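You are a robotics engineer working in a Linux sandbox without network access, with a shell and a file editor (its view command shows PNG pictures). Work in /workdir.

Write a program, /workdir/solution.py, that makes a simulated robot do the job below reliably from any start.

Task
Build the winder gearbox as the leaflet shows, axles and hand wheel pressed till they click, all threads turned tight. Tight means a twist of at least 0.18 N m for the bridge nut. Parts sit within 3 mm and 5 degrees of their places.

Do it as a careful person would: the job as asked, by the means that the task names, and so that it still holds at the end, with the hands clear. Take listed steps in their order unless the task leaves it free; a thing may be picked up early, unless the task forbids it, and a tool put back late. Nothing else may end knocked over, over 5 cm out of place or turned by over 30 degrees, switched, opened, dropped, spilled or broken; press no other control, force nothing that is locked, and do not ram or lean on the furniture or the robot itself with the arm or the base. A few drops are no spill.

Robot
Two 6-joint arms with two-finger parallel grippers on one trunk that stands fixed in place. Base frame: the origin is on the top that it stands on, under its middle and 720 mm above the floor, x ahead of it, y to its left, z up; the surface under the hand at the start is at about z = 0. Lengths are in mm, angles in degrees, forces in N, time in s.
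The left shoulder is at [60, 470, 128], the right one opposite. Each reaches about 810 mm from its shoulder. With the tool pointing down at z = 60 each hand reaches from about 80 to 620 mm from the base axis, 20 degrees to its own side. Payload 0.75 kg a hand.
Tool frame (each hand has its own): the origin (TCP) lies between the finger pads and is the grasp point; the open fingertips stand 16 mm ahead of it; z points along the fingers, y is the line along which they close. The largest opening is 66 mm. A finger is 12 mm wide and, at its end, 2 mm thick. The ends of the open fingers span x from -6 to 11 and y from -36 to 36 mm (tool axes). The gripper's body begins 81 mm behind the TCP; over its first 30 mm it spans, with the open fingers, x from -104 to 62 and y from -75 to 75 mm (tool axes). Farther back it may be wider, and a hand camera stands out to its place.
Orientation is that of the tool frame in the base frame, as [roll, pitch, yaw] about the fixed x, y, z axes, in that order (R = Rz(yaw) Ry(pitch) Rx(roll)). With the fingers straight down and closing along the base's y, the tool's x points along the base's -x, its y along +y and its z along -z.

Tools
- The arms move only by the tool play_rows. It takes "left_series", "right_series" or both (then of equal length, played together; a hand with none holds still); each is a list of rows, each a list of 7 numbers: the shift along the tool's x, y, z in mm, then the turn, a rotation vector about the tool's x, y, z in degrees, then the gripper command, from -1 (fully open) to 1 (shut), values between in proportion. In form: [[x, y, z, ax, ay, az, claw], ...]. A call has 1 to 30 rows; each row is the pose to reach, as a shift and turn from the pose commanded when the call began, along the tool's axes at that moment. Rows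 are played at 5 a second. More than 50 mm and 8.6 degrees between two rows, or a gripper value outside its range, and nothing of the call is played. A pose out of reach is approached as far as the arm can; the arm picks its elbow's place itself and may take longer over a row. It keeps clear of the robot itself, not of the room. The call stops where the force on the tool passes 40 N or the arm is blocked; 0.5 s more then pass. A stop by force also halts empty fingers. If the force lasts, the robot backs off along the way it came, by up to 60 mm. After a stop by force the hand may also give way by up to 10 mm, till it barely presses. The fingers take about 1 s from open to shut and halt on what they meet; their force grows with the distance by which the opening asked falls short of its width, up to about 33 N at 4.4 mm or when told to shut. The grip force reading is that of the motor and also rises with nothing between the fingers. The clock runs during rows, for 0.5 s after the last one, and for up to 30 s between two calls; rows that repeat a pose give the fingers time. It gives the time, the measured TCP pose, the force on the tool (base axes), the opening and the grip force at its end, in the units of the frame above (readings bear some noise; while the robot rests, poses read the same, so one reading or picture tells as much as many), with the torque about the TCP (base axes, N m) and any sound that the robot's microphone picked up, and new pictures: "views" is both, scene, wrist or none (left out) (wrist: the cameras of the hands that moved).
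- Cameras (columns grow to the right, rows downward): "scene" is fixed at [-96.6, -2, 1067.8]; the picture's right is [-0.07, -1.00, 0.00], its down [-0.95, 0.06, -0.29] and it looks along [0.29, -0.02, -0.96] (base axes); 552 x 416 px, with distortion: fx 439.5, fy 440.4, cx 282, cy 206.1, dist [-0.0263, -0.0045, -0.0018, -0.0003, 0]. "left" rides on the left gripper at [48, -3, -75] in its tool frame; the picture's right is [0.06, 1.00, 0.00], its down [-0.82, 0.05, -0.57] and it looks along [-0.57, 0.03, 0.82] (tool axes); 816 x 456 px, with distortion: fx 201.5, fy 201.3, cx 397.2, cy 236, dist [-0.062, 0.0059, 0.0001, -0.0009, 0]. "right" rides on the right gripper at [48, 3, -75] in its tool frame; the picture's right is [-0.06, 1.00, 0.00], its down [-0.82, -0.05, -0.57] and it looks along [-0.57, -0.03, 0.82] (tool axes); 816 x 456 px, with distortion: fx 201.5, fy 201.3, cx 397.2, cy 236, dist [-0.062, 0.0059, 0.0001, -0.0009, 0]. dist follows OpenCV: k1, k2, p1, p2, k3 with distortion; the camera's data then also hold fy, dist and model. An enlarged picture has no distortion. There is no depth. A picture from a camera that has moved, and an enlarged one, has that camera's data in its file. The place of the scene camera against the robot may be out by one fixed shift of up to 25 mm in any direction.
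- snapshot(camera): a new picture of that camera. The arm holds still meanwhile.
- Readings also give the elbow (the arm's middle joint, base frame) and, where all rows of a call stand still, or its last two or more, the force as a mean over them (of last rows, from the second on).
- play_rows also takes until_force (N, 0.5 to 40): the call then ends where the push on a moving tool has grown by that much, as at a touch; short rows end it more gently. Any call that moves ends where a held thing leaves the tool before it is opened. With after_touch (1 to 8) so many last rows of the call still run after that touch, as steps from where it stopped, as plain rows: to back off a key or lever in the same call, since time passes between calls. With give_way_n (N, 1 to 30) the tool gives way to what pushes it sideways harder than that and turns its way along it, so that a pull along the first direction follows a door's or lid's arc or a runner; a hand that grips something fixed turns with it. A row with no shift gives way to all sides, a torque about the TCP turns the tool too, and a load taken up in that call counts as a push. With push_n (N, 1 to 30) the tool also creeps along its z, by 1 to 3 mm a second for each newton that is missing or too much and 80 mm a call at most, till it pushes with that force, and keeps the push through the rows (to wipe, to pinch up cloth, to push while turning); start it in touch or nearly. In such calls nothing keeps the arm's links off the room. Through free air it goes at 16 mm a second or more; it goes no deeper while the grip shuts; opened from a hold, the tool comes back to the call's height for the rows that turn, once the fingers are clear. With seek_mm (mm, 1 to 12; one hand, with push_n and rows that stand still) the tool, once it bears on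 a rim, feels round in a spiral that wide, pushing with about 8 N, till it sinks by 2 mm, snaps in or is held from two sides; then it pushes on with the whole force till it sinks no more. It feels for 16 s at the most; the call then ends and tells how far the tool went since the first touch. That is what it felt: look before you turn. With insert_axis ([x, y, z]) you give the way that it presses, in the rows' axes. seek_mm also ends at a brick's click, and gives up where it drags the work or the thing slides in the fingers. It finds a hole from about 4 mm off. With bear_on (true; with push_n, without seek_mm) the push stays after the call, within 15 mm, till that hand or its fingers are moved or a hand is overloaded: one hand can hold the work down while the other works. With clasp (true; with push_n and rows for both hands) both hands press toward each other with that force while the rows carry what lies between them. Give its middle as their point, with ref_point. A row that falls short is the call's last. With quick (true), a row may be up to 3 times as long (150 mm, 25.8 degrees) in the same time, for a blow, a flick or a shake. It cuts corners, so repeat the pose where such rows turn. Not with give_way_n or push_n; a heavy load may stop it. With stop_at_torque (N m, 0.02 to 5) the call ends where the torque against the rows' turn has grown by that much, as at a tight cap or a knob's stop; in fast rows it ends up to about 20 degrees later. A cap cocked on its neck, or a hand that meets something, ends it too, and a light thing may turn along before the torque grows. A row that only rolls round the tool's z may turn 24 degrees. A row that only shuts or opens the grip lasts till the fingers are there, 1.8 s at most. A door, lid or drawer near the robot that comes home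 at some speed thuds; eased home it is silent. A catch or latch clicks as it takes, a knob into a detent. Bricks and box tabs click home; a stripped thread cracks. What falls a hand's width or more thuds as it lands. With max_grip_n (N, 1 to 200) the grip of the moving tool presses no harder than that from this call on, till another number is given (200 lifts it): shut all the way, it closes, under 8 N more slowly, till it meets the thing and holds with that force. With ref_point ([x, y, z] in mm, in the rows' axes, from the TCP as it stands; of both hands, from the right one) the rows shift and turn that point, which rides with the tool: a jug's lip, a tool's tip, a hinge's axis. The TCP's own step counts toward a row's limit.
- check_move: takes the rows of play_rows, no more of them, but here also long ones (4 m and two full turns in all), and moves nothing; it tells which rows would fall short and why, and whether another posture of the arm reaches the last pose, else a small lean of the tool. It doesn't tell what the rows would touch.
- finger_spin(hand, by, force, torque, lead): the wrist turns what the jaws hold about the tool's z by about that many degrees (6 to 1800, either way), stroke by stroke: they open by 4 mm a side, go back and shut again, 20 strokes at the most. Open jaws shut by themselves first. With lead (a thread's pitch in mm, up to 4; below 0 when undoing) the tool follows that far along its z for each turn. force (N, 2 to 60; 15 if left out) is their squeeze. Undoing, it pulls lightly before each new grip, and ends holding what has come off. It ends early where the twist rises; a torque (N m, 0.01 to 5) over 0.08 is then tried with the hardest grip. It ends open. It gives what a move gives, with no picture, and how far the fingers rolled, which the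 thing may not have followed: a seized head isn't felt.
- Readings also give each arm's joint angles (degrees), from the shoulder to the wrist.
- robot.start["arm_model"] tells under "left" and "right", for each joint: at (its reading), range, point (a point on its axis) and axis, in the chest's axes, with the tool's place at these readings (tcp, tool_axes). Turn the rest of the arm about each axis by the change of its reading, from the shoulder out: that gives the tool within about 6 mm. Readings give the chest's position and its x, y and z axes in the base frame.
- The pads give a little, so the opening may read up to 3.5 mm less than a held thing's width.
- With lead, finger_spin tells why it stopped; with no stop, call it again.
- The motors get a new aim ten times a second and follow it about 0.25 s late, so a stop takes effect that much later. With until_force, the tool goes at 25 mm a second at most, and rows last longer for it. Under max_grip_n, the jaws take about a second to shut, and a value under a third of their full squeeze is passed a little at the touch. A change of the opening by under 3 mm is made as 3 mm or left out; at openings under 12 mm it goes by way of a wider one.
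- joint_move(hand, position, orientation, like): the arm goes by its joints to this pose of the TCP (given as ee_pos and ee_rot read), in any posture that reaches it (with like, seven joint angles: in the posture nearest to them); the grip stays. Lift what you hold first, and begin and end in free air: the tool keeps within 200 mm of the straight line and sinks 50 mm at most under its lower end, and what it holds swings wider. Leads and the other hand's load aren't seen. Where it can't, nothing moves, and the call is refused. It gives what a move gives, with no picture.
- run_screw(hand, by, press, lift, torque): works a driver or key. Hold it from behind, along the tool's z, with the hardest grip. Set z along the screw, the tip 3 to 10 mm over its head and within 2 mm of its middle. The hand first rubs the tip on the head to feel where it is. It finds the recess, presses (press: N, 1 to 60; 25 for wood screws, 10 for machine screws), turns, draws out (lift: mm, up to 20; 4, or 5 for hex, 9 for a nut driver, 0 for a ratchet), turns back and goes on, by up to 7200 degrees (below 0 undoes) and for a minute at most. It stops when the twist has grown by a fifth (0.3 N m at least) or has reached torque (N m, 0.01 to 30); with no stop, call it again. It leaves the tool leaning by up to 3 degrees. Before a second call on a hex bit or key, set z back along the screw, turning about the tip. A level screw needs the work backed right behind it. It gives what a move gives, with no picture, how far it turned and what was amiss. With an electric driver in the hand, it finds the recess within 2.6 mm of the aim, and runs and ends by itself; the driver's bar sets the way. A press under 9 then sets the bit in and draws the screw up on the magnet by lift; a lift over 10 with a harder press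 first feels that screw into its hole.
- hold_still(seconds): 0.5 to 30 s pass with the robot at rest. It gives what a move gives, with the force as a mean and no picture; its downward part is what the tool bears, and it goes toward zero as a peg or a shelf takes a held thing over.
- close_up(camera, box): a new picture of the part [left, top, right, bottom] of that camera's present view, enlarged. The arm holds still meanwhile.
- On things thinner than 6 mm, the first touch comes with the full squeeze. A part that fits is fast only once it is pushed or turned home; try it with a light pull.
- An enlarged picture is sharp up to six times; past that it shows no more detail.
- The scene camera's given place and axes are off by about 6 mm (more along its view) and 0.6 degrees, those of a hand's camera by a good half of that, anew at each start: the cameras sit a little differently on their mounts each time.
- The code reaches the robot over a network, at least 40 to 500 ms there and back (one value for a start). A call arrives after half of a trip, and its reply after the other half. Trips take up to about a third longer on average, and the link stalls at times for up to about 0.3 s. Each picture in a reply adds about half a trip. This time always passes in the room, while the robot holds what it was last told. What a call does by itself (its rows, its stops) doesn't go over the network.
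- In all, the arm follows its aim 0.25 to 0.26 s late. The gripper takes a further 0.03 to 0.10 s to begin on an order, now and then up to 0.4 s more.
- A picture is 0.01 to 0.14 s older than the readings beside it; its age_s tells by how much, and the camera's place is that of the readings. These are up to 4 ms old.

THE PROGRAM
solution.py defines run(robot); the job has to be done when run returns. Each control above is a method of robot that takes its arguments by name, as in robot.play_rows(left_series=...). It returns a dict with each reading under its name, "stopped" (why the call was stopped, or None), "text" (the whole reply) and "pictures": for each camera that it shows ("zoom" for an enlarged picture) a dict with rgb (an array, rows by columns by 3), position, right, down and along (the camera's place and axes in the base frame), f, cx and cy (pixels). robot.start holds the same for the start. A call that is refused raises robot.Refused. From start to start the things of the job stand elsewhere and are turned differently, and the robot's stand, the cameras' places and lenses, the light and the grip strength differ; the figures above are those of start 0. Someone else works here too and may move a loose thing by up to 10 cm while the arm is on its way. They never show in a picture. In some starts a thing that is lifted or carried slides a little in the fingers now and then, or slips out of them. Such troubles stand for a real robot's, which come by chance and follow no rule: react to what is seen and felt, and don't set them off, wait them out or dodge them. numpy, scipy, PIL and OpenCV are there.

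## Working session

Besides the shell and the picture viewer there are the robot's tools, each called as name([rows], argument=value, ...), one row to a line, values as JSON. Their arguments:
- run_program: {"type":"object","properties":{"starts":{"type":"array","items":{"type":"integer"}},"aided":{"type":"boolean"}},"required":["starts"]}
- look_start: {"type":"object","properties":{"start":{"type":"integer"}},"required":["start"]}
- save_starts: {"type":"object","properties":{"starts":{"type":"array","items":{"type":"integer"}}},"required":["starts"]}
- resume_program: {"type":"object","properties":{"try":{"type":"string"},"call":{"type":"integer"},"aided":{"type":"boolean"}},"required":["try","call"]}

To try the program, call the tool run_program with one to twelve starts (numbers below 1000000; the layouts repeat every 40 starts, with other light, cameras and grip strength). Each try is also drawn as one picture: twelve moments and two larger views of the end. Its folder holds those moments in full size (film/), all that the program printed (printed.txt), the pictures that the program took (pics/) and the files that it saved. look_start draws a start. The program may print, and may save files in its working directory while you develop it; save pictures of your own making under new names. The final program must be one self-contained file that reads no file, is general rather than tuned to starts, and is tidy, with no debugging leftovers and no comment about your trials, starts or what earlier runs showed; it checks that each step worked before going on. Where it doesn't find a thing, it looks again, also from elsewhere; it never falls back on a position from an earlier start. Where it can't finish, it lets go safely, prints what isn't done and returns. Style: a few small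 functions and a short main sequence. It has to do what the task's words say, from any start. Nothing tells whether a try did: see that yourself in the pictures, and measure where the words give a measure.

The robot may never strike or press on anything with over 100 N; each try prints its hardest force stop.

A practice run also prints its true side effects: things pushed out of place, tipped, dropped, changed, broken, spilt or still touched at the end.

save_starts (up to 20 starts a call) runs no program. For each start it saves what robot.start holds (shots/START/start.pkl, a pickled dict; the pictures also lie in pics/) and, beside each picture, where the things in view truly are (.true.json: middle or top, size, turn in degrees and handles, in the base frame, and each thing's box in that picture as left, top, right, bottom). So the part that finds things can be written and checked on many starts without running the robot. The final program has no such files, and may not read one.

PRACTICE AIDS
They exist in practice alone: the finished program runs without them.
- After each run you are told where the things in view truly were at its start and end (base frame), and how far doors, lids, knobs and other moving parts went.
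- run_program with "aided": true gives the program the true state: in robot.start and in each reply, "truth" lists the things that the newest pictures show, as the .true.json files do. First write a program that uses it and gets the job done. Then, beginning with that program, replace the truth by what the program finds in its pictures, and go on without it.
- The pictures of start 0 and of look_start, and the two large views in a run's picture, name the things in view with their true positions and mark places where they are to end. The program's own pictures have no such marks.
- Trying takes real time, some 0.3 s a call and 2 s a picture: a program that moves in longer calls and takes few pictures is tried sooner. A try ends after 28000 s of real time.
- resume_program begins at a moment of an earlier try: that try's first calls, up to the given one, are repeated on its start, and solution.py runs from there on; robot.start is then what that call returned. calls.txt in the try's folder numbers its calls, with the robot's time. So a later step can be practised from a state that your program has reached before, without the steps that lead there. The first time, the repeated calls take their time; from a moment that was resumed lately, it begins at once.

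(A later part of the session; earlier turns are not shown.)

```bash
cd /workdir && cat src/b_shapes.py src/c_vision.py src/e_cal.py
```

```text
# ---------------------------------------------------------------- shapes

Tier = namedtuple("Tier", "foot top radius bevel teeth", defaults=(0, None))


def strokes(corners, spacing=1.0):
    """Points along a chain of corners, each with its direction, as rows of six."""
    corners = np.asarray(corners, float)
    rows = []
    for a, b in zip(corners, corners[1:]):
        count = max(1, round(norm(b - a) / spacing))
        rows += [np.r_[a + (b - a) * (i + 0.5) / count, unit(b - a)] for i in range(count)]
    return np.array(rows)


def circle(radius, z, x=0.0):
    a = np.linspace(0, 2 * np.pi, int(20 + 3 * radius), endpoint=False)
    return np.c_[x + radius * np.cos(a), radius * np.sin(a), z + 0 * a, -np.sin(a), np.cos(a), 0 * a]


def toothed(count, flank, z):
    """The rim of a toothed face with a gap at angle 0; `flank` runs from a tooth's middle on, as (pitches, radius)."""
    pitches, r = np.transpose([(-s, r) for s, r in flank[:0:-1]] + flank)
    angles = 2 * np.pi / count * (np.arange(count)[:, None] + 0.5 + pitches)
    return np.vstack([strokes(np.c_[r * np.cos(a), r * np.sin(a), z + 0 * a], 2) for a in angles])


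class Turned:
    """A round part standing on its foot: tiers about a bore with a bevelled mouth."""

    def __init__(self, *tiers, bore=0.0, mouth=0.0):
        self.tiers, self.bore = tiers, bore + mouth
        self.height, self.radius = tiers[-1].top, max(tier.radius for tier in tiers)
        self.half = np.array([self.radius, self.radius, self.height / 2])
        self.face = max(tiers, key=lambda tier: tier.radius).top
        self.patch = circle((bore + tiers[-1].radius) / 2, self.height)[:, :3]
        teeth = [tier.teeth[0] for tier in tiers if tier.teeth]
        self.toothed = bool(teeth)
        self.turns = np.arange(0, 360 / min(teeth), 90 / max(teeth)) if teeth else [0]
        rims = [circle(self.bore, self.height)] if bore else []
        rims += [circle(bore, self.height - mouth)] if mouth else []
        for foot, top, radius, bevel, teeth in tiers:
            if teeth:
                rims.append(toothed(*teeth, top))
            else:
                rims += [circle(radius, foot), circle(radius - bevel, top)]
                rims += [circle(radius, top - bevel)] if bevel else []
        self.rims = np.vstack(rims)

    def edges(self, eye):
        found = [self.rims]
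        for tier in self.tiers:
            for side in (1, -1) if not tier.teeth else ():
                a = np.arctan2(eye[1], eye[0]) + side * np.arccos(min(1, tier.radius / norm(eye[:2])))
                x, y = tier.radius * np.cos(a), tier.radius * np.sin(a)
                found.append(strokes([(x, y, tier.foot), (x, y, tier.top - tier.bevel)], 1.5))
        return np.vstack(found)

    def gap(self, p):
        r, z = np.hypot(p[..., 0], p[..., 1]), p[..., 2]
        outside = [np.max([r - radius, foot - z, z - top, (r - radius + z - top + bevel) / 2], axis=0)
                   for foot, top, radius, bevel, _ in self.tiers]
        return np.maximum(np.min(outside, axis=0), self.bore - r if self.bore else -r - 9)


class Plate:
    """A slab with rounded corners and circles, as (x, radius), on its top."""

    def __init__(self, length, width, foot, height, corner, circles=()):
        self.half = np.array([length, width, height]) / 2
        self.height = self.face = height
        self.patch, self.turns, self.toothed = circle(10, height)[:, :3], np.arange(-2.1, 2.2, 0.7), False
        x, y = self.half[:2]
        sides = [strokes(ends, 3) for z in (foot, height) for s in (1, -1)
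                 for ends in ([(corner - x, s * y, z), (x - corner, s * y, z)],
                              [(s * x, corner - y, z), (s * x, y - corner, z)])]
        self.rims = np.vstack(sides + [circle(radius, height, at) for at, radius in circles])

    def edges(self, eye):
        return self.rims

    def gap(self, p):
        return (abs(p - UP * self.half) - self.half).max(-1)


class Fingers:
    """Both fingers in the tool frame, at some opening."""

    def __init__(self, width):
        self.width = width

    def edges(self, eye):
        return np.vstack([strokes((chain + [0, self.width / 2, 0]) * [1, s, 1])
                          for s in (1, -1) for chain in FINGER_EDGES])

    def gap(self, p):
        x, y, back = p[..., 0], abs(p[..., 1]) - self.width / 2, TIP[2] - p[..., 2]
        return np.max([-back, back - 100, 0.105 * back - y, y - np.interp(back, (0, 56, 96), (2, 26, 30)),
                       np.interp(back, (0, 70), (TIP[0] - 5, -29)) - x,
                       x - np.interp(back, (0, 54, 70), (TIP[0] + 5, 20, 30))], axis=0)


TIP = np.array([3.1, 0.0, 16.7])
FINGER_EDGES = TIP + [[(5, 2, 0), (10.5, 14.3, -28)], [(5, 0, 0), (-5, 0, 0)], [(-5, 0, 0), (-11.7, 1.85, -20)]]

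PITCH, STUD_X, BED_TOP, AXLE_FOOT, REST_TOP = 36.35, 115.0, 16.0, 6.0, 12.0
WHEEL_TEETH = 24, [(0, 25.7), (0.075, 25.7), (0.225, 24), (0.3, 21.5), (0.5, 21.5)]
PINION_TEETH = 12, [(0, 13.7), (0.06, 13.7), (0.225, 12), (0.26, 9.5), (0.5, 9.5)]
LOBES = 12, [(0, 13), (0.3, 11.9), (0.5, 11.7)]


def tube(height):
    return Turned(Tier(0, height, 6.5, 0.4), bore=3.15, mouth=0.6)


SHAPES = {
    "bed": Plate(260, 76.1, 2.6, BED_TOP, 8, [(i * PITCH, 3) for i in range(-2, 3)]
                 + [(i * PITCH, radius) for i in (-2, 2) for radius in (14.15, 16.95)]),
    "bridge": Plate(256, 30, 0, 6, 10, [(x, 3.45) for x in (-STUD_X, -PITCH, 0, PITCH, 2 * PITCH, STUD_X)] + [(-2 * PITCH, 7.45)]),
    "rack": Plate(190, 40, 0, 24, 4), "rest": Plate(170, 46, 0, 12, 2),
    "stud": Turned(Tier(0, 62, 3, 1.2)),
    "axle": Turned(Tier(1.2, 64, 3, 1.2)),
    "short spacer": tube(9), "medium spacer": tube(18), "long spacer": tube(27), "pillar": tube(48),
    "input gear": Turned(Tier(0, 8, 13.7, 0, PINION_TEETH), Tier(8, 59, 7, 0.4), Tier(59, 67, 5, 0.4),
                         bore=3.15, mouth=0.5),
    "double gear": Turned(Tier(0, 8, 25.7, 0, WHEEL_TEETH), Tier(8, 17, 13.7, 0, PINION_TEETH), bore=3.15),
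    "output gear": Turned(Tier(0, 8, 25.7, 0, WHEEL_TEETH), Tier(8, 20, 15.3), bore=3.15),
    "nut": Turned(Tier(0, 4, 6.5), Tier(4, 15, 13, 0, LOBES), bore=3.15),
    "hand wheel": Turned(Tier(0, 15, 21, 2)),
}


NOWHERE = shift(0, 0, -999)


class Thing:
    """A shape at a pose; with a `base`, the pose is reckoned from that thing and rides with it."""

    def __init__(self, name, at, base=None, shape=None):
        self.name, self.at, self.base, self.shape = name, at, base, shape or SHAPES[name]
        self.step = None

    @property
    def T(self):
        return self.at if self.base is None else self.base.T @ self.at

    @T.setter
    def T(self, T):
        self.at = T if self.base is None else inv(self.base.T) @ T

    def lose(self):
        self.at, self.base, self.step = NOWHERE, None, None

    def gap(self, points):
        """Roughly how far these points lie outside of it."""
        return self.shape.gap(carry(inv(self.T), points))

    @property
    def place(self):
        return self.T[:3, 3]

    def cage(self, margin):
        """The corners of a box round it."""
        x, y = self.shape.half[:2] + margin
        return carry(self.T, [(i * x, j * y, z) for i in (1, -1) for j in (1, -1) for z in (0, self.shape.height)])


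# ---------------------------------------------------------------- pictures


class View:
    """A picture taken from the pose T, with the fingers that stand in it."""

    def __init__(self, picture, T, fingers):
        self.rgb = picture["rgb"].astype(np.float32) + 8
        self.f = np.array([picture["f"], picture.get("fy", picture["f"])])
        self.centre = np.array([picture["cx"], picture["cy"]])
        self.T, self.fingers, self.slopes = T, fingers, {}
        self.size, self.white = np.array(self.rgb.shape[1::-1]), np.percentile(self.rgb[::4, ::4], 90, axis=(0, 1))

    def pixels(self, points, camera=None):
        p = carry(inv(self.T if camera is None else camera), points)
        return np.clip(p[..., :2] / np.maximum(p[..., 2:], 1e-3), -9, 9) * self.f + self.centre

    def sample(self, uv, image=None):
        """Colours at an array of pixels, NaN outside the picture."""
        uv = uv.astype(np.float32)
        return cv2.remap(self.rgb if image is None else image, uv[..., 0], uv[..., 1], cv2.INTER_LINEAR,
                         borderMode=cv2.BORDER_CONSTANT, borderValue=(np.nan,) * 4)

    def plan(self, z):
        """A map of what lies at the height z round the picture's middle: its cells and their log colours."""
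        ray = self.T[:3, :3] @ np.r_[(self.size / 2 - self.centre) / self.f, 1]
        cells = self.T[:3, 3] + ray * (z - self.T[2, 3]) / ray[2] + square(270)
        return cells, np.log(self.sample(self.pixels(cells)))

    def hides(self, points, screens):
        """Which points lie outside the picture, or behind the fingers or one of `screens`."""
        rays = points[:, None] + unit(self.T[:3, 3] - points)[:, None] * SIGHT_STEPS[:, None]
        hidden = (abs(self.pixels(points) / self.size - 0.5) > 0.495).any(1)
        for thing in screens:
            hidden |= (thing.gap(rays) < -0.05).any(1)
        return hidden | (self.fingers.gap(rays) < 0.3).any(1)

    def outline(self, things, screens=()):
        """The edges of these things that should show."""
        found = [moved(thing.T, thing.shape.edges(carry(inv(thing.T), self.T[:3, 3]))) for thing in things]
        edges = np.vstack(found)
        return edges[~self.hides(edges[:, :3], {*things, *screens})]

    def across(self, edges):
        """Each edge point's pixel, the way across the edge there, and the pixels per mm."""
        uv = self.pixels(edges[:, :3])
        along = self.pixels(edges[:, :3] + 0.1 * edges[:, 3:]) - uv
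        depth = carry(inv(self.T), edges[:, :3])[:, 2:]
        return uv, unit(along[:, ::-1] * [1, -1]), self.f[0] / np.maximum(depth, 10)


SIGHT_STEPS = np.r_[0.5, 1, 2, 3, np.arange(4, 60, 2), np.arange(60, 260, 5)]


def moved(T, edges):
    return np.c_[carry(T, edges[:, :3]), edges[:, 3:] @ T[:3, :3].T]


def trace(view, edges, reach):
    """Finds each edge within `reach` mm: its pixel, and the way across it, scaled to mm and by trust."""
    uv, normal, scale = view.across(edges)
    offsets = np.arange(-reach - 1, reach + 1, 0.1)
    line = uv[:, None] + (normal * scale)[:, None] * offsets[:, None]
    aside = (normal[:, ::-1] * [1, -1] * scale)[:, None]
    colours = np.mean([view.sample(line + aside * s) for s in (-0.25, 0, 0.25)], axis=0)
    sigma = max(1.2, 10 / np.median(scale))
    slope = np.nan_to_num(norm(gaussian_filter1d(colours, sigma, axis=1, order=1), axis=2))
    contrast = np.nan_to_num(2.5 * sigma * slope / gaussian_filter1d(colours.mean(2), sigma, axis=1))
    peak = (slope >= np.roll(slope, 1, 1)) & (slope > np.roll(slope, -1, 1)) & (abs(offsets) < reach)
    merit = peak * np.minimum(contrast, 0.3) * np.exp(-(offsets / reach) ** 2)
    rows, best = np.arange(len(uv)), np.clip(merit.argmax(1), 1, len(offsets) - 2)
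    a, b, c = (slope[rows, best + i] for i in (-1, 0, 1))
    offset = offsets[best] + 0.1 * np.clip((a - c) / (2 * (a - 2 * b + c) - 1e-9), -1, 1)
    trust = (merit[rows, best] > 0) * np.clip(contrast[rows, best] / 0.15 - 0.3, 0, 1)
    return uv + normal * scale * offset[:, None], normal / scale * trust[:, None]


def fit(view, T, edges, doubt, reaches=(1.5, 1.0, 0.6, 0.4)):
    """Refines the pose T of what has these edges; `doubt` is how far each freedom may be off.

    Returns the pose and the share of the edges that were met."""
    if len(edges) < 12:
        return T, 0.0
    edges, x = moved(inv(T), edges), np.zeros(6)
    for reach in reaches:
        uv, normal = trace(view, moved(T @ twist(x), edges), reach)

        def misfit(x):
            off = view.pixels(carry(T @ twist(x), edges[:, :3])) - uv
            return np.r_[(off * normal).sum(1), 0.05 * len(edges) ** 0.5 * x / doubt]

        x = least_squares(misfit, x, loss=lambda z: lenient(z, len(edges)), f_scale=reach / 3, max_nfev=20).x
    trust = norm(normal * view.across(moved(T @ twist(x), edges))[2], axis=1)
    return T @ twist(x), np.mean(trust * (abs(misfit(x)[:-6]) < 0.25 * trust))


def lenient(z, count):
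    """A loss that forgives outliers among the first `count` residuals only."""
    loss = np.array([z, np.ones_like(z), np.zeros_like(z)])
    t = 1 + z[:count]
    loss[:, :count] = np.log(t), 1 / t, -1 / t ** 2
    return loss


def match(view, edges, moves, blur):
    """How well the picture bears out these edges, shifted by each of `moves`: up to 1."""
    if len(edges) < 12:
        return np.zeros(len(moves))
    _, normal, scale = view.across(edges)
    sigma = max(0.8, round(2 * blur * np.median(scale)) / 2)
    if sigma not in view.slopes:
        smooth = cv2.GaussianBlur(np.log(view.rgb), (0, 0), sigma)
        view.slopes[sigma] = [cv2.Sobel(smooth, -1, i, 1 - i) * sigma * 0.3 for i in (1, 0)]
    uv = view.pixels(edges[:, :3] + moves[:, None])
    gx, gy = (np.nan_to_num(view.sample(uv, slope)) for slope in view.slopes[sigma])
    across, whole = ((gx * normal[:, :1] + gy * normal[:, 1:]) ** 2).sum(2), (gx ** 2 + gy ** 2).sum(2)
    return ((2 * across - whole) / (whole + 0.08 ** 2)).mean(1)


def grid(reach, step):
    x, y = np.meshgrid(*[np.arange(-reach, reach + step / 2, step)] * 2)
    return np.c_[x.ravel(), y.ravel(), 0 * x.ravel()]


def square(reach):
    """The cells of a map."""
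    count = int(reach / 1.5)
    return grid(count * 1.5, 1.5).reshape(2 * count + 1, -1, 3)


def resemblance(field, pattern):
    """How like the pattern a map is round each cell, up to 1."""
    def mean(image, kernel):
        return cv2.filter2D(image.astype(np.float32), -1, kernel / kernel.sum())

    known, filled = ~np.isnan(field), np.nan_to_num(field)
    shares, means, squares = ([mean(image, np.maximum(sign * pattern, 0)) for sign in (1, -1)]
                              for image in (known, filled, filled ** 2))
    seen = np.minimum(*shares) > 0.8
    means, squares = (np.array(sums) / np.maximum(shares, 0.5) for sums in (means, squares))
    return seen * (means[0] - means[1]) / 2 / np.sqrt(abs(squares.mean(0) - means.mean(0) ** 2) + 0.05 ** 2)


def peaks(cells, scores, count):
    """The highest summits of a map, as (score, place)."""
    summits = np.where(scores >= cv2.dilate(scores, np.ones((11, 11))), scores, -1).ravel()
    return [(summits[i], cells.reshape(-1, 3)[i]) for i in np.argsort(-summits)[:count]]


def first(pair):
    return pair[0]


# ---------------------------------------------------------------- calibration

Sight = namedtuple("Sight", "arm q view points uv normal")


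def adjust(arms, bed, sights):
    """Fits both arms' faults and the bed's place to what was seen of the bed."""
    doubt, yaw = np.tile([1.8] * 6 + [0.4] * 3 + [0.25] * 3, 2), heading(bed.T[:3, 0])

    def misfit(x):
        B, off = pose((*x[24:26], 0), (0, 0, x[26])), []
        for s in sights:
            camera = s.arm.tool(s.q, x[:12] if s.arm is arms[0] else x[12:24]) @ s.arm.mount
            off.append(((s.view.pixels(carry(B, s.points), camera) - s.uv) * s.normal).sum(1))
        return np.r_[np.concatenate(off), 0.6 * x[:24] / doubt, 0.1 * (x[26] - yaw)]

    count = sum(len(s.uv) for s in sights)
    x = np.r_[arms[0].fault, arms[1].fault, bed.T[:2, 3], yaw]
    x = least_squares(misfit, x, loss=lambda z: lenient(z, count), f_scale=max(0.3, 40 / count), max_nfev=25).x
    arms[0].fault, arms[1].fault, bed.at = x[:12], x[12:24], pose((*x[24:26], 0), (0, 0, x[26]))
    for s in sights:
        s.view.fingers.at = s.arm.tool(s.q, s.arm.fault)
        s.view.T = s.view.fingers.at @ s.arm.mount


def find_rings(view):
    """The middles of the bed's teal and blue rings, as far as they show, by their x on the bed."""
    inner, ring, outer = (np.exp(-(norm(square(26), axis=2) - radius) ** 2 / 4) for radius in (11, 15.5, 20))
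    cells, colours = view.plan(BED_TOP)
    scores = np.minimum(*(resemblance(colours @ (-1, 0.5, 0.5), ring - beside) for beside in (inner, outer)))
    found, rim = {}, circle(15.5, 0)[:, :3]
    for score, place in peaks(cells, scores, 3):
        on, within = np.log(view.sample(view.pixels(np.array([place + rim, place + 0.65 * rim]))))
        red, green, blue = np.median(np.nan_to_num(on - within), axis=0)
        if score > 0.55 and blue - red > 0.2:
            found.setdefault(2 * PITCH * (1 if blue - green > 0.3 * (blue - red) else -1), place)
    P('rings', list(found))
    return found


def find_bed(bench):
    """Places the bed roughly, by its two rings."""
    rings = {}
    for view in bench.tour():
        rings.update(find_rings(view))
        if len(rings) == 2:
            teal, blue = (rings[x] for x in sorted(rings))
            bench.bed.at = pose((teal + blue) / 2 * [1, 1, 0], (0, 0, heading(blue - teal)))
            return
    raise Trouble("the bed is not to be seen")


def calibrate(bench):
    """Looks at the bed from many postures to learn where the hands truly are."""
    bed, sights = bench.bed, []
    for arm in bench.arms:
        arm.fault = np.zeros(12)
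    find_bed(bench)
    for arm in bench.arms:
        bench.make_way(arm)
        for back, height, roll, lean in ((70, 200, 0, 0), (40, 150, 70, 0), (40, 150, -70, 0), (160, 130, 0, 25),
                                         (0, 210, 140 * arm.side, 0)):
            away = (bed.place - SHOULDER * [1, arm.side, 0]) * [1, 1, 0]
            place = bed.place - unit(away) * max(back, norm(away) - 500) + UP * height
            place[0] = min(place[0], 330)
            arm.travel(downward(place, heading(away) + 180 + roll, lean), rest=4)
            if not arm.fingers_seen:
                arm.find_fingers()
            view = arm.look(bed.cage(25))
            rings = find_rings(view)
            if rings:
                points, seen = np.repeat([[(x, 0, BED_TOP) for x in rings], list(rings.values())], 2, axis=1)
                scale = norm(seen[0] - view.T[:3, 3]) / view.f[0]
                sights.append(Sight(arm, arm.q, view, points, view.pixels(seen), np.tile(np.eye(2), (len(rings), 1)) * scale))
                adjust(bench.arms, bed, sights)
    for reach in (2.5, 1.5, 1.0, 0.7) if sights else ():
        for i, s in enumerate(sights):
            edges = s.view.outline([bed], bench.things)
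            sights[i] = Sight(*s[:3], carry(inv(bed.T), edges[:, :3]), *trace(s.view, edges, reach))
        adjust(bench.arms, bed, sights)
    P('calibrated', np.array([support(s.view, [bed]) for s in sights]), bench.arms[0].fault[:6], bench.arms[1].fault[:6], untwist(bed.T))
    if any(sum(s.arm is arm and support(s.view, [bed]) > 0.3 for s in sights) < 3 for arm in bench.arms):
        raise Trouble("the hands' pictures of the bed do not agree")
    bench.calibrated = True
```

```bash
cd /workdir && cat src/f_plan.py src/g_find.py src/dev.py src/x_exp.py
```

```text
# ---------------------------------------------------------------- room for the hand

Grip = namedtuple("Grip", "height width")
GRIPS = {"axle": Grip(27, 6), "short spacer": Grip(4, 13), "medium spacer": Grip(10, 13),
         "long spacer": Grip(18, 13), "pillar": Grip(36, 13), "input gear": Grip(52, 14),
         "double gear": Grip(11.5, 27), "output gear": Grip(13, 30.6), "bridge": Grip(1, 30),
         "nut": Grip(6.5, 26), "hand wheel": Grip(7, 42)}
CLEAR = 95.0  # whatever is carried this high passes over everything
HAND_BOXES = np.array([[(-35, -75, -111), (30, 75, -81)], [(-120, -25, -140), (-60, 25, -88)],
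                       [(30, -25, -110), (62, 25, -68)], [(-45, -40, -240), (45, 40, -111)]], float)
HAND_CORNERS = np.array([np.where((i & 1, i & 2, i & 4), *box) for box in HAND_BOXES for i in range(8)])
STANDS = (0, 40, 270, 300), (0, 24, 57, 300)  # heights, and how far the stands at the back lean away there
TRUNK = np.vstack([circle(45, z) for z in (20, 60, 100, 130)] + [circle(22, z, -z / 4) for z in range(80, 400, 20)]
                  + [circle(radius, z) + np.r_[SHOULDER * [1, side, 0], 0, 0, 0] for side in (1, -1)
                     for radius, z in ((110, 10), (110, 50), (110, 88), (85, 88), (55, 130), (55, 180))])[:, :3]


def hand_at(point, yaw, lean=0):
    """The tool's pose with the fingertips at this point."""
    return downward(point, yaw, lean) @ pose(-TIP)


def strain(T, side):
    """How awkward this pose is for an arm; infinite out of reach."""
    span = norm(wrist_of(T, side))
    if span > 592:
        return np.inf
    q = joints_for(T, side)
    if abs(q[5]) > 160 or abs(q[0]) > 150 or not 15 < q[4] < 122:
        return np.inf
    return (q[5] / 110) ** 2 + (max(0, span - 555) / 25) ** 2


def clearance(T, opening, points, backdrop):
    """How near the hand comes to these points and to the leaning backdrop on its way down to T."""
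    p = carry(inv(T), points - UP * np.arange(0, 60, 12)[:, None, None])
    boxes = [np.maximum(low - p, p - high).max(-1).min() for low, high in HAND_BOXES]
    x, _, z = carry(T, HAND_CORNERS).T
    return min(Fingers(opening).gap(p).min(), *boxes, (backdrop + np.interp(z, *STANDS) - x).min())


def crowding(room):
    return max(0, 14 - room) ** 2 / 20 + 30 * (room < 0)


def stance(bench, arm, foot, grip, lean, yaws, part, *obstacles):
    """The cost and yaw of the best way for this arm to take this grip on what stands at `foot`."""
    if norm(foot - SHOULDER * [1, arm.side, 0]) > 570 + 4 * abs(lean):
        return np.inf, 0
    points = np.vstack([TRUNK, *obstacles] + [carry(thing.T, thing.shape.rims[::3, :3]) for thing in bench.others(part)
                                              if norm((thing.place - foot)[:2]) > 5 and not isinstance(thing.shape, Plate)])
    points = np.vstack([points[norm((points - foot)[:, :2], axis=1) < 260], -999 * UP])
    options = [(np.inf, 0)]
    for yaw in yaws:
        low, high = (hand_at((*foot[:2], z + grip.height), yaw, lean) for z in (foot[2], CLEAR))
        cost = max(strain(low, arm.side), strain(high, arm.side))
        if cost < min(options)[0]:
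            room = clearance(low, grip.width + 12, points, bench.backdrop + 20 * (part.name == "bridge"))
            options.append((cost + crowding(room), yaw))
    return min(options)


ALL_ROUND = range(0, 360, 15)
Move = namedtuple("Move", "cost arm lean pick_yaw place_yaw goal")


def best_move(bench, part, start, goal, leans):
    """The handiest way for one arm to bring a part from one pose to another."""
    best, ways = Move(np.inf, *[None] * 5), [(ALL_ROUND, ALL_ROUND)]
    if part.name == "bridge":
        ways = [[[heading(T[:3, 0]) + flip] for T in (start, goal)] for flip in (0, 180)]
    for lean, arm, yaws in product(leans, bench.arms, ways):
        cost, chosen = abs(lean) / 6, []
        for T, choice in zip((start, goal), yaws):
            if cost < best.cost:
                extra, yaw = stance(bench, arm, T[:3, 3], GRIPS[part.name], lean, choice, part)
                cost, chosen = cost + extra, chosen + [yaw]
        if cost < best.cost:
            best = Move(cost, arm, lean, *chosen, goal)
    return best


LEANS = 0, 8, -8, 16, -16, 24, -24


def stops(bench, part):
    """Where a part may be set down on its way: an axle in a free hole, anything else on the bare table."""
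    if part.name == "axle":
        holes = [bench.bed.T @ shift(i * PITCH, 0, AXLE_FOOT) for i in range(-2, 3)]
        return [T for T in holes if all(norm(T[:3, 3] - thing.place) > 5 for thing in bench.things)]
    spots = np.array(list(product(range(95, 320, 20), range(-300, 301, 25), [2])), float)
    room = np.min([thing.gap(spots + UP * thing.place[2]) for thing in bench.others(part) + bench.rests], axis=0)
    spots = sorted(spots[room > part.shape.half[0] + 16], key=lambda spot: norm(abs(spot) - SHOULDER * [1, -1, 0]))
    return [shift(x, y, 0) for x, y, _ in spots[:40]]


def next_move(bench, part, goal, straight):
    """The move to the goal, or to a stop on the way there if two moves are handier than one."""
    last_leans = [0] if part.name == "nut" else LEANS
    best = best_move(bench, part, part.T, goal, last_leans)
    least = best.cost - {"hand wheel": 1, "bridge": 99}.get(part.name, 3)
    for stop in stops(bench, part) if least > 0 and not (straight and least < np.inf) else ():
        second = best_move(bench, part, stop, goal, last_leans[:2])
        if second.cost < least and norm((stop - goal)[:3, 3]) > 5:
            first = best_move(bench, part, part.T, stop, LEANS)
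            if first.cost + second.cost < least:
                best, least = first, first.cost + second.cost
    if best.cost == np.inf:
        raise Trouble(f"the {part.name} is out of reach")
    return best


# ---------------------------------------------------------------- finding things

WHITE, TEAL = (1, 1, 1), (0.35, 0.61, 0.61)
PAINTS = {"rack": (0.73, 0.6, 0.45), "bridge": (0.78, 0.2, 0.22), "double gear": (1.03, 0.54, 0.32),
          "output gear": (0.34, 0.47, 0.83), "hand wheel": TEAL, "input gear": TEAL, "pillar": (0.7, 0.57, 0.27),
          "nut": (0.25, 0.25, 0.25), "long spacer": WHITE, "medium spacer": WHITE, "short spacer": WHITE}


def best_guess(bench, view, part, moves, turns=(0,), blur=0.5):
    """Which of these shifts and turns of a part, with what rides on it, the picture bears out best: (score, pose)."""
    family, options = bench.family(part), []
    screens = [thing for thing in bench.things if thing not in family and norm(thing.place - part.place) < 200]
    for turn in turns:
        guess = [Thing(thing.name, part.T @ spin(2, turn) @ inv(part.T) @ thing.T) for thing in family]
        scores = match(view, view.outline(guess, screens * (part is not bench.bed)), moves, blur)
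        options.append((scores.max(), pose(moves[scores.argmax()]) @ part.T @ spin(2, turn)))
    return max(options, key=first)


def painted(view, name, T):
    """How well the colour on top of what stands at T suits this part, up to 1."""
    colours = view.sample(view.pixels(carry(T, SHAPES[name].patch))[None])[0]
    off = np.log(np.median(np.nan_to_num(colours, nan=1), axis=0) / view.white / PAINTS[name])
    return np.exp(-off.var() / 0.2 ** 2 - off.mean() ** 2 / 1.3 ** 2)


def sightings(view, name):
    """Where something of this part's outline and colour shows in the picture, as (score, pose, view)."""
    shape, paint, found = SHAPES[name], np.log(PAINTS[name]), []
    cells, colours = view.plan(shape.face + REST_TOP * (name == "bridge"))
    field = colours @ unit(paint - paint.mean() + 0.001)
    around = square(shape.half[0] + 8)
    bore = norm(around, axis=2) < 2.9
    for yaw in range(0, 180, 20) if isinstance(shape, Plate) else [0]:
        gap = shape.gap(carry(spin(2, -yaw), around + UP * (shape.face - 0.1)))
        outside = (gap > 0) * (gap < 3 + shape.half[1] / 4) * (10 * bore + (name != "nut"))
        for score, place in peaks(cells, resemblance(field, (gap < 0) - outside), 24 if name == "nut" else 8):
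            T = pose(place - UP * shape.face, (0, 0, yaw))
            found.append((score * painted(view, name, T), T, view))
    return found


def refine(bench, views, view, part):
    """Fits a roughly placed part to a picture; a plate, whose holes repeat, also along its length and end for end."""
    if isinstance(part.shape, Plate):
        part.T = best_guess(bench, view, part, grid(24, 2), np.arange(-12, 13, 3), 1.2)[1]
        view = max(views, key=lambda view: len(view.outline([part])) - norm(view.T[:3, 3] - part.place) / 10)
    part.T = best_guess(bench, view, part, grid(5, 0.8), part.shape.turns)[1]
    if isinstance(part.shape, Plate):
        moves = np.array(list(product(np.arange(-80, 80, 0.8), (-0.8, 0, 0.8), [0]))) @ part.T[:3, :3].T
        part.T = best_guess(bench, view, part, moves, (0, 180))[1]


def candidates(bench, views, part):
    """Poses that the part may have, the likeliest first, with how well all the pictures bear them out."""
    plate, tried, options = isinstance(part.shape, Plate), [], []
    for score, T, view in sorted((s for view in views for s in sightings(view, part.name)), key=first, reverse=True):
        if score < 0.2 or len(tried) == (4 if plate else 16):
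            break
        if all(norm(T[:3, 3] - place) > 4 + 20 * plate for place in tried) and bench.is_free(T[:3, 3]):
            tried.append(T[:3, 3])
            part.T = T
            refine(bench, views, view, part)
            scores = [best_guess(bench, view, part, grid(4, 0.8))[0] * painted(view, part.name, part.T)
                      for view in views if not view.hides(carry(part.T, part.shape.patch), []).any()]
            options.append((sum(scores) / (len(scores) + 1), part.T))
            part.T = NOWHERE
    return sorted(options, key=first, reverse=True)


def find_bed_again(bench, views):
    """Looks for the bed farther off if no picture shows it in its place."""
    bed, before = bench.bed, bench.bed.T
    if max(best_guess(bench, view, bed, grid(8, 1))[0] for view in views) < 0.3:
        view = max(views, key=lambda view: len(view.outline([bed])))
        bed.T = best_guess(bench, view, bed, grid(112, 4), np.arange(-45, 46, 3), 2.5)[1]
        score, T = best_guess(bench, view, bed, grid(6, 0.8), np.arange(-2, 2.1, 0.5))
        bed.T = T if score > 0.3 else before


def survey(bench):
    """Finds the bed and all that stands loose on the table; what is in doubt gets a close look."""
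    views, parts = list(bench.tour()), [thing for thing in bench.things if thing.name in PAINTS and thing.base is None]
    find_bed_again(bench, views)
    if any(map(bench.held, bench.arms)):
        return
    rack, along = bench.rack, bench.rack.T[:3, 0]
    for part in parts:
        part.lose()
    for name in PAINTS:
        missing = [part for part in parts if part.name == name]
        for support, T in candidates(bench, views, missing[0]) if missing else ():
            if missing and support > 0.1 and bench.is_free(T[:3, 3]):
                missing[0].T = T
                P('found', name, support, T[:3, 3], heading(T[:3, 0]))
                if support > 0.22 and "spacer" not in name or name in GRIPS and confirm(bench, missing[0]):
                    missing.pop(0)
                else:
                    missing[0].T = NOWHERE
    if rack.T[:3, 0] @ along < 0:
        rack.T = rack.T @ spin(2, 180)
    bench.rests += [Thing("rest", part.T @ shift(0, 0, -REST_TOP)) for part in parts if part.name == "bridge"]
    bench.backdrop = max(bench.backdrop, *(part.place[0] + 38 for part in parts))


def confirm(bench, part):
    """Looks at a part from close by and from two sides, which shows whether it has the right height."""
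    move, rays, top = best_move(bench, part, part.T, part.T, LEANS), [], part.place[2] + part.shape.height
    if move.cost == np.inf:
        return False
    arm, inward = move.arm, np.array([250, 300 * move.arm.side, 0]) - part.place
    hover(bench, move, part)
    for aside in (0, 90 * np.sign(inward @ arm.T[:3, 1])):
        if aside:
            arm.glide(pose(unit(inward) * 20) @ arm.T @ shift(0, aside, 0), step=25, rest=4)
        if not locate(bench, arm, part, 12):
            return False
        rays.append((carry(arm.T, arm.mount[:3, 3]), part.place + UP * part.shape.height))
    (eye, seen), (other_eye, other_seen) = rays
    along = np.linalg.lstsq(np.c_[seen - eye, other_eye - other_seen], other_eye - eye, rcond=None)[0][0]
    meeting = eye + along * (seen - eye)
    P('confirm', meeting - UP * top)
    part.T = pose(meeting - UP * part.shape.height - part.place) @ part.T
    return abs(meeting[2] - top) < 4.5


def locate(bench, arm, part, reach):
    """Looks for a part within `reach` of where it should stand; returns whether it is there."""
    view = arm.look(part.cage(reach + 3))
    guess = Thing(part.name, best_guess(bench, view, part, grid(reach, 0.8), part.shape.turns)[1])
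    edges = view.outline([guess], bench.others(part))
    T, share = fit(view, guess.T, edges, np.array([3, 3, 1, 0.3, 0.3, 3]), (1, 0.6, 0.4))
    if share > 0.25:
        part.T = pose(T[:3, 3], (0, 0, heading(T[:3, 0])))
    return share > 0.25


def support(view, things, screens=()):
    """How well the picture bears out that these things stand where they are thought to, up to 1."""
    return match(view, view.outline(things, screens), np.zeros((1, 3)), 0.4)[0]


def see_bed(bench, view):
    """Finds the bed afresh in this picture."""
    bed, options = bench.bed, []
    before = bed.T
    for reach in (0, 12):
        bed.T = best_guess(bench, view, bed, grid(reach, 1))[1]
        edges = view.outline(bench.family(bed), bench.things)
        bed.T = fit(view, bed.T, edges, np.array([2, 2, 0.5, 0.1, 0.1, 0.5]), (2.5, 1.5, 1, 0.6, 0.4))[0]
        options.append((support(view, bench.family(bed), bench.things), bed.T))
        bed.T = before
        if options[0][0] > 0.7:
            break
    score, T = max(options, key=first)
    P('  bed', score)
    if score < 0.3:
        raise Trouble("the bed is not where it was")
    bed.T = T


def see_held(view, part):
    """Checks how the part sits in the fingers, between which it may have slid, tipped or turned.

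    A shift along the line of sight hardly shows in the picture, so it takes the strongest evidence."""
    hand, options = part.base.T, []
    before = part.at
    moves = np.array(list(product(np.arange(-7, 7.1, 0.5), [0], range(-9, 10)))) @ hand[:3, :3].T
    costs = norm(moves, axis=1) / 33 + (moves @ unit(part.place - view.T[:3, 3]) / 12) ** 2
    costs *= 1 if part.name in ("axle", "nut", "short spacer") else 0.25
    for tilt, turn in product(range(-15, 16, 3), part.shape.turns if part.shape.toothed else [0]):
        tipped = hand @ pose(TIP, (0, tilt, 0)) @ pose(-TIP) @ part.at @ spin(2, turn)
        scores = match(view, view.outline([Thing(part.name, tipped)]), moves, 0.4) - costs
        options.append((scores.max() - abs(tilt) / 50, pose(moves[scores.argmax()]) @ tipped))
    score, T = max(options, key=first)
    part.T = fit(view, T, view.outline([Thing(part.name, T)]), np.array([0.5, 0.5, 0.2, 0.3, 0.3, 3]), (0.8, 0.6, 0.4))[0]
    P('held', support(view, [part]), score, untwist(part.at @ inv(before))[3:], (part.at - before)[:3, 3])
    mark(view, view.outline([part]), 'held')


def see_top(bench, view, part):
    """Finds the top of a standing axle, which leans till it has clicked: (score, how far off its place)."""
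    edges, moves = view.outline([part], bench.others(part)), grid(8, 0.4)
    edges = edges[edges[:, 2] > part.place[2] + part.shape.height - 8]
    return max(zip(match(view, edges, moves, 0.4) - norm(moves, axis=1) / 100, moves), key=first)


def see_seated(bench, arm, part):
    """Checks that the part just let go stands on its seat, and notes how its teeth stand."""
    view = arm.look(part.cage(30))
    see_bed(bench, view)
    score, T = best_guess(bench, view, part, grid(1 + 1.5 * part.shape.toothed, 0.5), part.shape.turns, 0.4)
    if part.name == "axle":
        score = arm.snapped + see_top(bench, view, part)[0]
    P('seated', score)
    if score < 0.25:
        part.lose()
        raise Trouble(f"the {part.name} is not on its seat")
    if part.shape.toothed:
        edges = view.outline([Thing(part.name, T)], bench.others(part))
        T = fit(view, T, edges, np.array([1, 1, 0.5, 0.5, 0.5, 5]), (1, 0.6, 0.4))[0]
        part.T = pose(part.place, (0, 0, heading(T[:3, 0])))


import pickle, os, time, traceback
np.set_printoptions(suppress=True, linewidth=200, precision=2)
LOG = []; OUT = []; BASE = [0]
class Rec:
    def __init__(s, robot): s.r = robot; s.start = robot.start; s.Refused = robot.Refused; s.last = robot.start; LOG.append(('start', {}, robot.start))
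    def __getattr__(s, n):
        def f(**k):
            try: r = getattr(s.r, n)(**k)
            except Exception as e: P('REFUSED', n, str(e)[:200]); raise
            LOG.append((n, k, r))
            if 'left_ee_pos' in r: s.last = r
            if r.get('stopped'): P('STOP', r['stopped'][:200])
            for l in r['text'].split('\n'):
                if l.startswith('heard'): P(l)
            return r
        return f
def N(): return len(LOG) - 1 + BASE[0]
def P(*a): OUT.append('[%d] ' % N() + ' '.join(('%.2f' % x if isinstance(x, (float, np.floating)) else str(x)) for x in a))
VIEWS = []
def save():
    for n, k, r in LOG: r.pop('pictures', None) if n != 'start' else None
    pickle.dump(LOG, open('log.pkl', 'wb')); open('out.txt', 'w').write('\n'.join(OUT) + '\n'); pickle.dump(VIEWS, open('views.pkl', 'wb'))
def mark(v, pts, name, im=None, col=(0, 0, 255)):
    if im is None: im = (255 * ((v.rgb[..., ::-1] - 8) / 255) ** 0.7).astype(np.uint8).copy()
    for u in v.pixels(pts[:, :3]): cv2.circle(im, (int(u[0] * 8), int(u[1] * 8)), 7, col, -1, cv2.LINE_AA, 3)
    cv2.imwrite('m%03d_%s.jpg' % (N(), name), im); return im
def say(A, tag):
    r = A.robot.last; extra = [l for l in r['text'].split('\n') if not l.startswith(('left_', 'right_', 'chest', 'time', 'left joints', 'right joints', 'stops so', 'stopped'))]
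    P(tag, 't', r['time'], 'at', A.T[:3, 3], 'F', A.reading('ft_force'), 'M', A.reading('moment'), 'w', A.width, '|', (r['stopped'] or '')[:110], extra or '')
def tip(tag, f):
    P(tag, untwist(inv(f.bench.bed.T @ f.seat) @ f.part.T)[:5], 'F', f.arm.reading('ft_force'), 'w', f.arm.width)
def dump(bench):
    idx = lambda b: None if b is None else ('arm', b.side) if isinstance(b, Arm) else bench.things.index(b)
    return dict(arms=[{n: np.copy(getattr(a, n)) if n in ('fault', 'mount') else getattr(a, n) for n in a.__dict__ if n not in ('robot', 'readings')} for a in bench.arms],
                things=[(t.name, t.at.copy(), idx(t.base), {k: v for k, v in ((k, tuple(v) if isinstance(v, tuple) else v) for k, v in t.__dict__.items()) if k not in ('name', 'at', 'base', 'shape')}) for t in bench.things],
                other={k: tuple(v) if isinstance(v, tuple) else [t.at for t in v] if k == 'rests' else v for k, v in bench.__dict__.items() if k not in ('arms', 'bed', 'rack', 'things')})
def checkpoint(bench, tag=''):
    pickle.dump(dump(bench), open('s%03d.pkl' % N(), 'wb')); P('=====', tag, 't', bench.arms[0].readings['time']); open('out.txt', 'w').write('\n'.join(OUT) + '\n')
def restore(bench, st):
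    arms = bench.arms
    for a, d in zip(arms, st['arms']):
        if 'snaps' in d: d['clicks'] = d.pop('snaps') - d.get('pops', 0)
        a.__dict__.update(d)
    things = [Thing(n, at) for n, at, *_ in st['things']]
    for t, (_, _, b, extra) in zip(things, st['things']):
        t.base = None if b is None else things[b] if isinstance(b, int) else arms[b[1] < 0]; t.__dict__.update(extra); t.step = t.step and Step(*t.step)
    bench.bed, bench.rack = things[:2]; bench.things = things; bench.__dict__.update(st['other']); bench.rests = [Thing('rest', T) for T in bench.rests]; bench.last = Step(*st['other'].get('last', LEAFLET[0])); return bench
BENCH = [None]
def begin(robot, run=None, call=0):
    rb = Rec(robot); BASE[0] = call; bench = BENCH[0] = Bench(rb)
    if run: restore(bench, pickle.load(open(f'/workdir/runs/{run}/s{call:03d}.pkl', 'rb')))
    return rb, bench.arms, bench
_fit, _look = fit, Arm.look
def fit(view, T, edges, *a):
    F, share = _fit(view, T, edges, *a); import sys; who = sys._getframe(1).f_code.co_name
    if who != 'fitted': P('  fit', who, len(edges), share, untwist(inv(T) @ F)[[0, 1, 2, 5]])
    if len(edges) and who != 'fitted': mark(view, moved(F @ inv(T), edges), who)
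    return F, share
def look(self, points=None):
    v = _look(self, points); import sys
    VIEWS.append(dict(n=N(), who=sys._getframe(1).f_code.co_name, side=self.side, T=v.T, tool=self.T, q=self.q, width=self.width, f=v.f, centre=v.centre, state=dump(BENCH[0]) if BENCH[0] else None, truth=LOG[-1][2].get('truth'))); return v
Arm.look = look
def guarded(f):
    def run(robot):
        try: f(robot)
        except Exception: P(traceback.format_exc()[-900:])
        finally:
            if BENCH[0]: checkpoint(BENCH[0], 'end')
            save()
    return run
GL=[]; _glide=Arm.glide
def glide(self, T, step=10, rest=2, **o):
    q0=self.q; c0=self.command; goal=self.aim(T)
    try: _glide(self, T, step, rest, **o)
    finally: GL.append(dict(n=N(), side=self.side, q0=q0, c0=c0, goal=goal, c=self.command, q=self.q, step=step, rest=rest, F=self.reading('ft_force'))); pickle.dump(GL, open('gl.pkl','wb'))
Arm.glide=glide
LIMIT = 7
def snap(bench, arm, part, m=25, tag='done'):
    v = arm.look(part.cage(m)); mark(v, v.outline([part], bench.things), tag); return v
def truths(*names):
    for t in LOG[-1][2].get('truth') or []:
        if any(n in t['name'] for n in names): P('   truth', t['name'], t['centre'], t['size'], 'yaw', t['yaw'], 'tilt', t['tilt'], t.get('foot_top_z'))
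```

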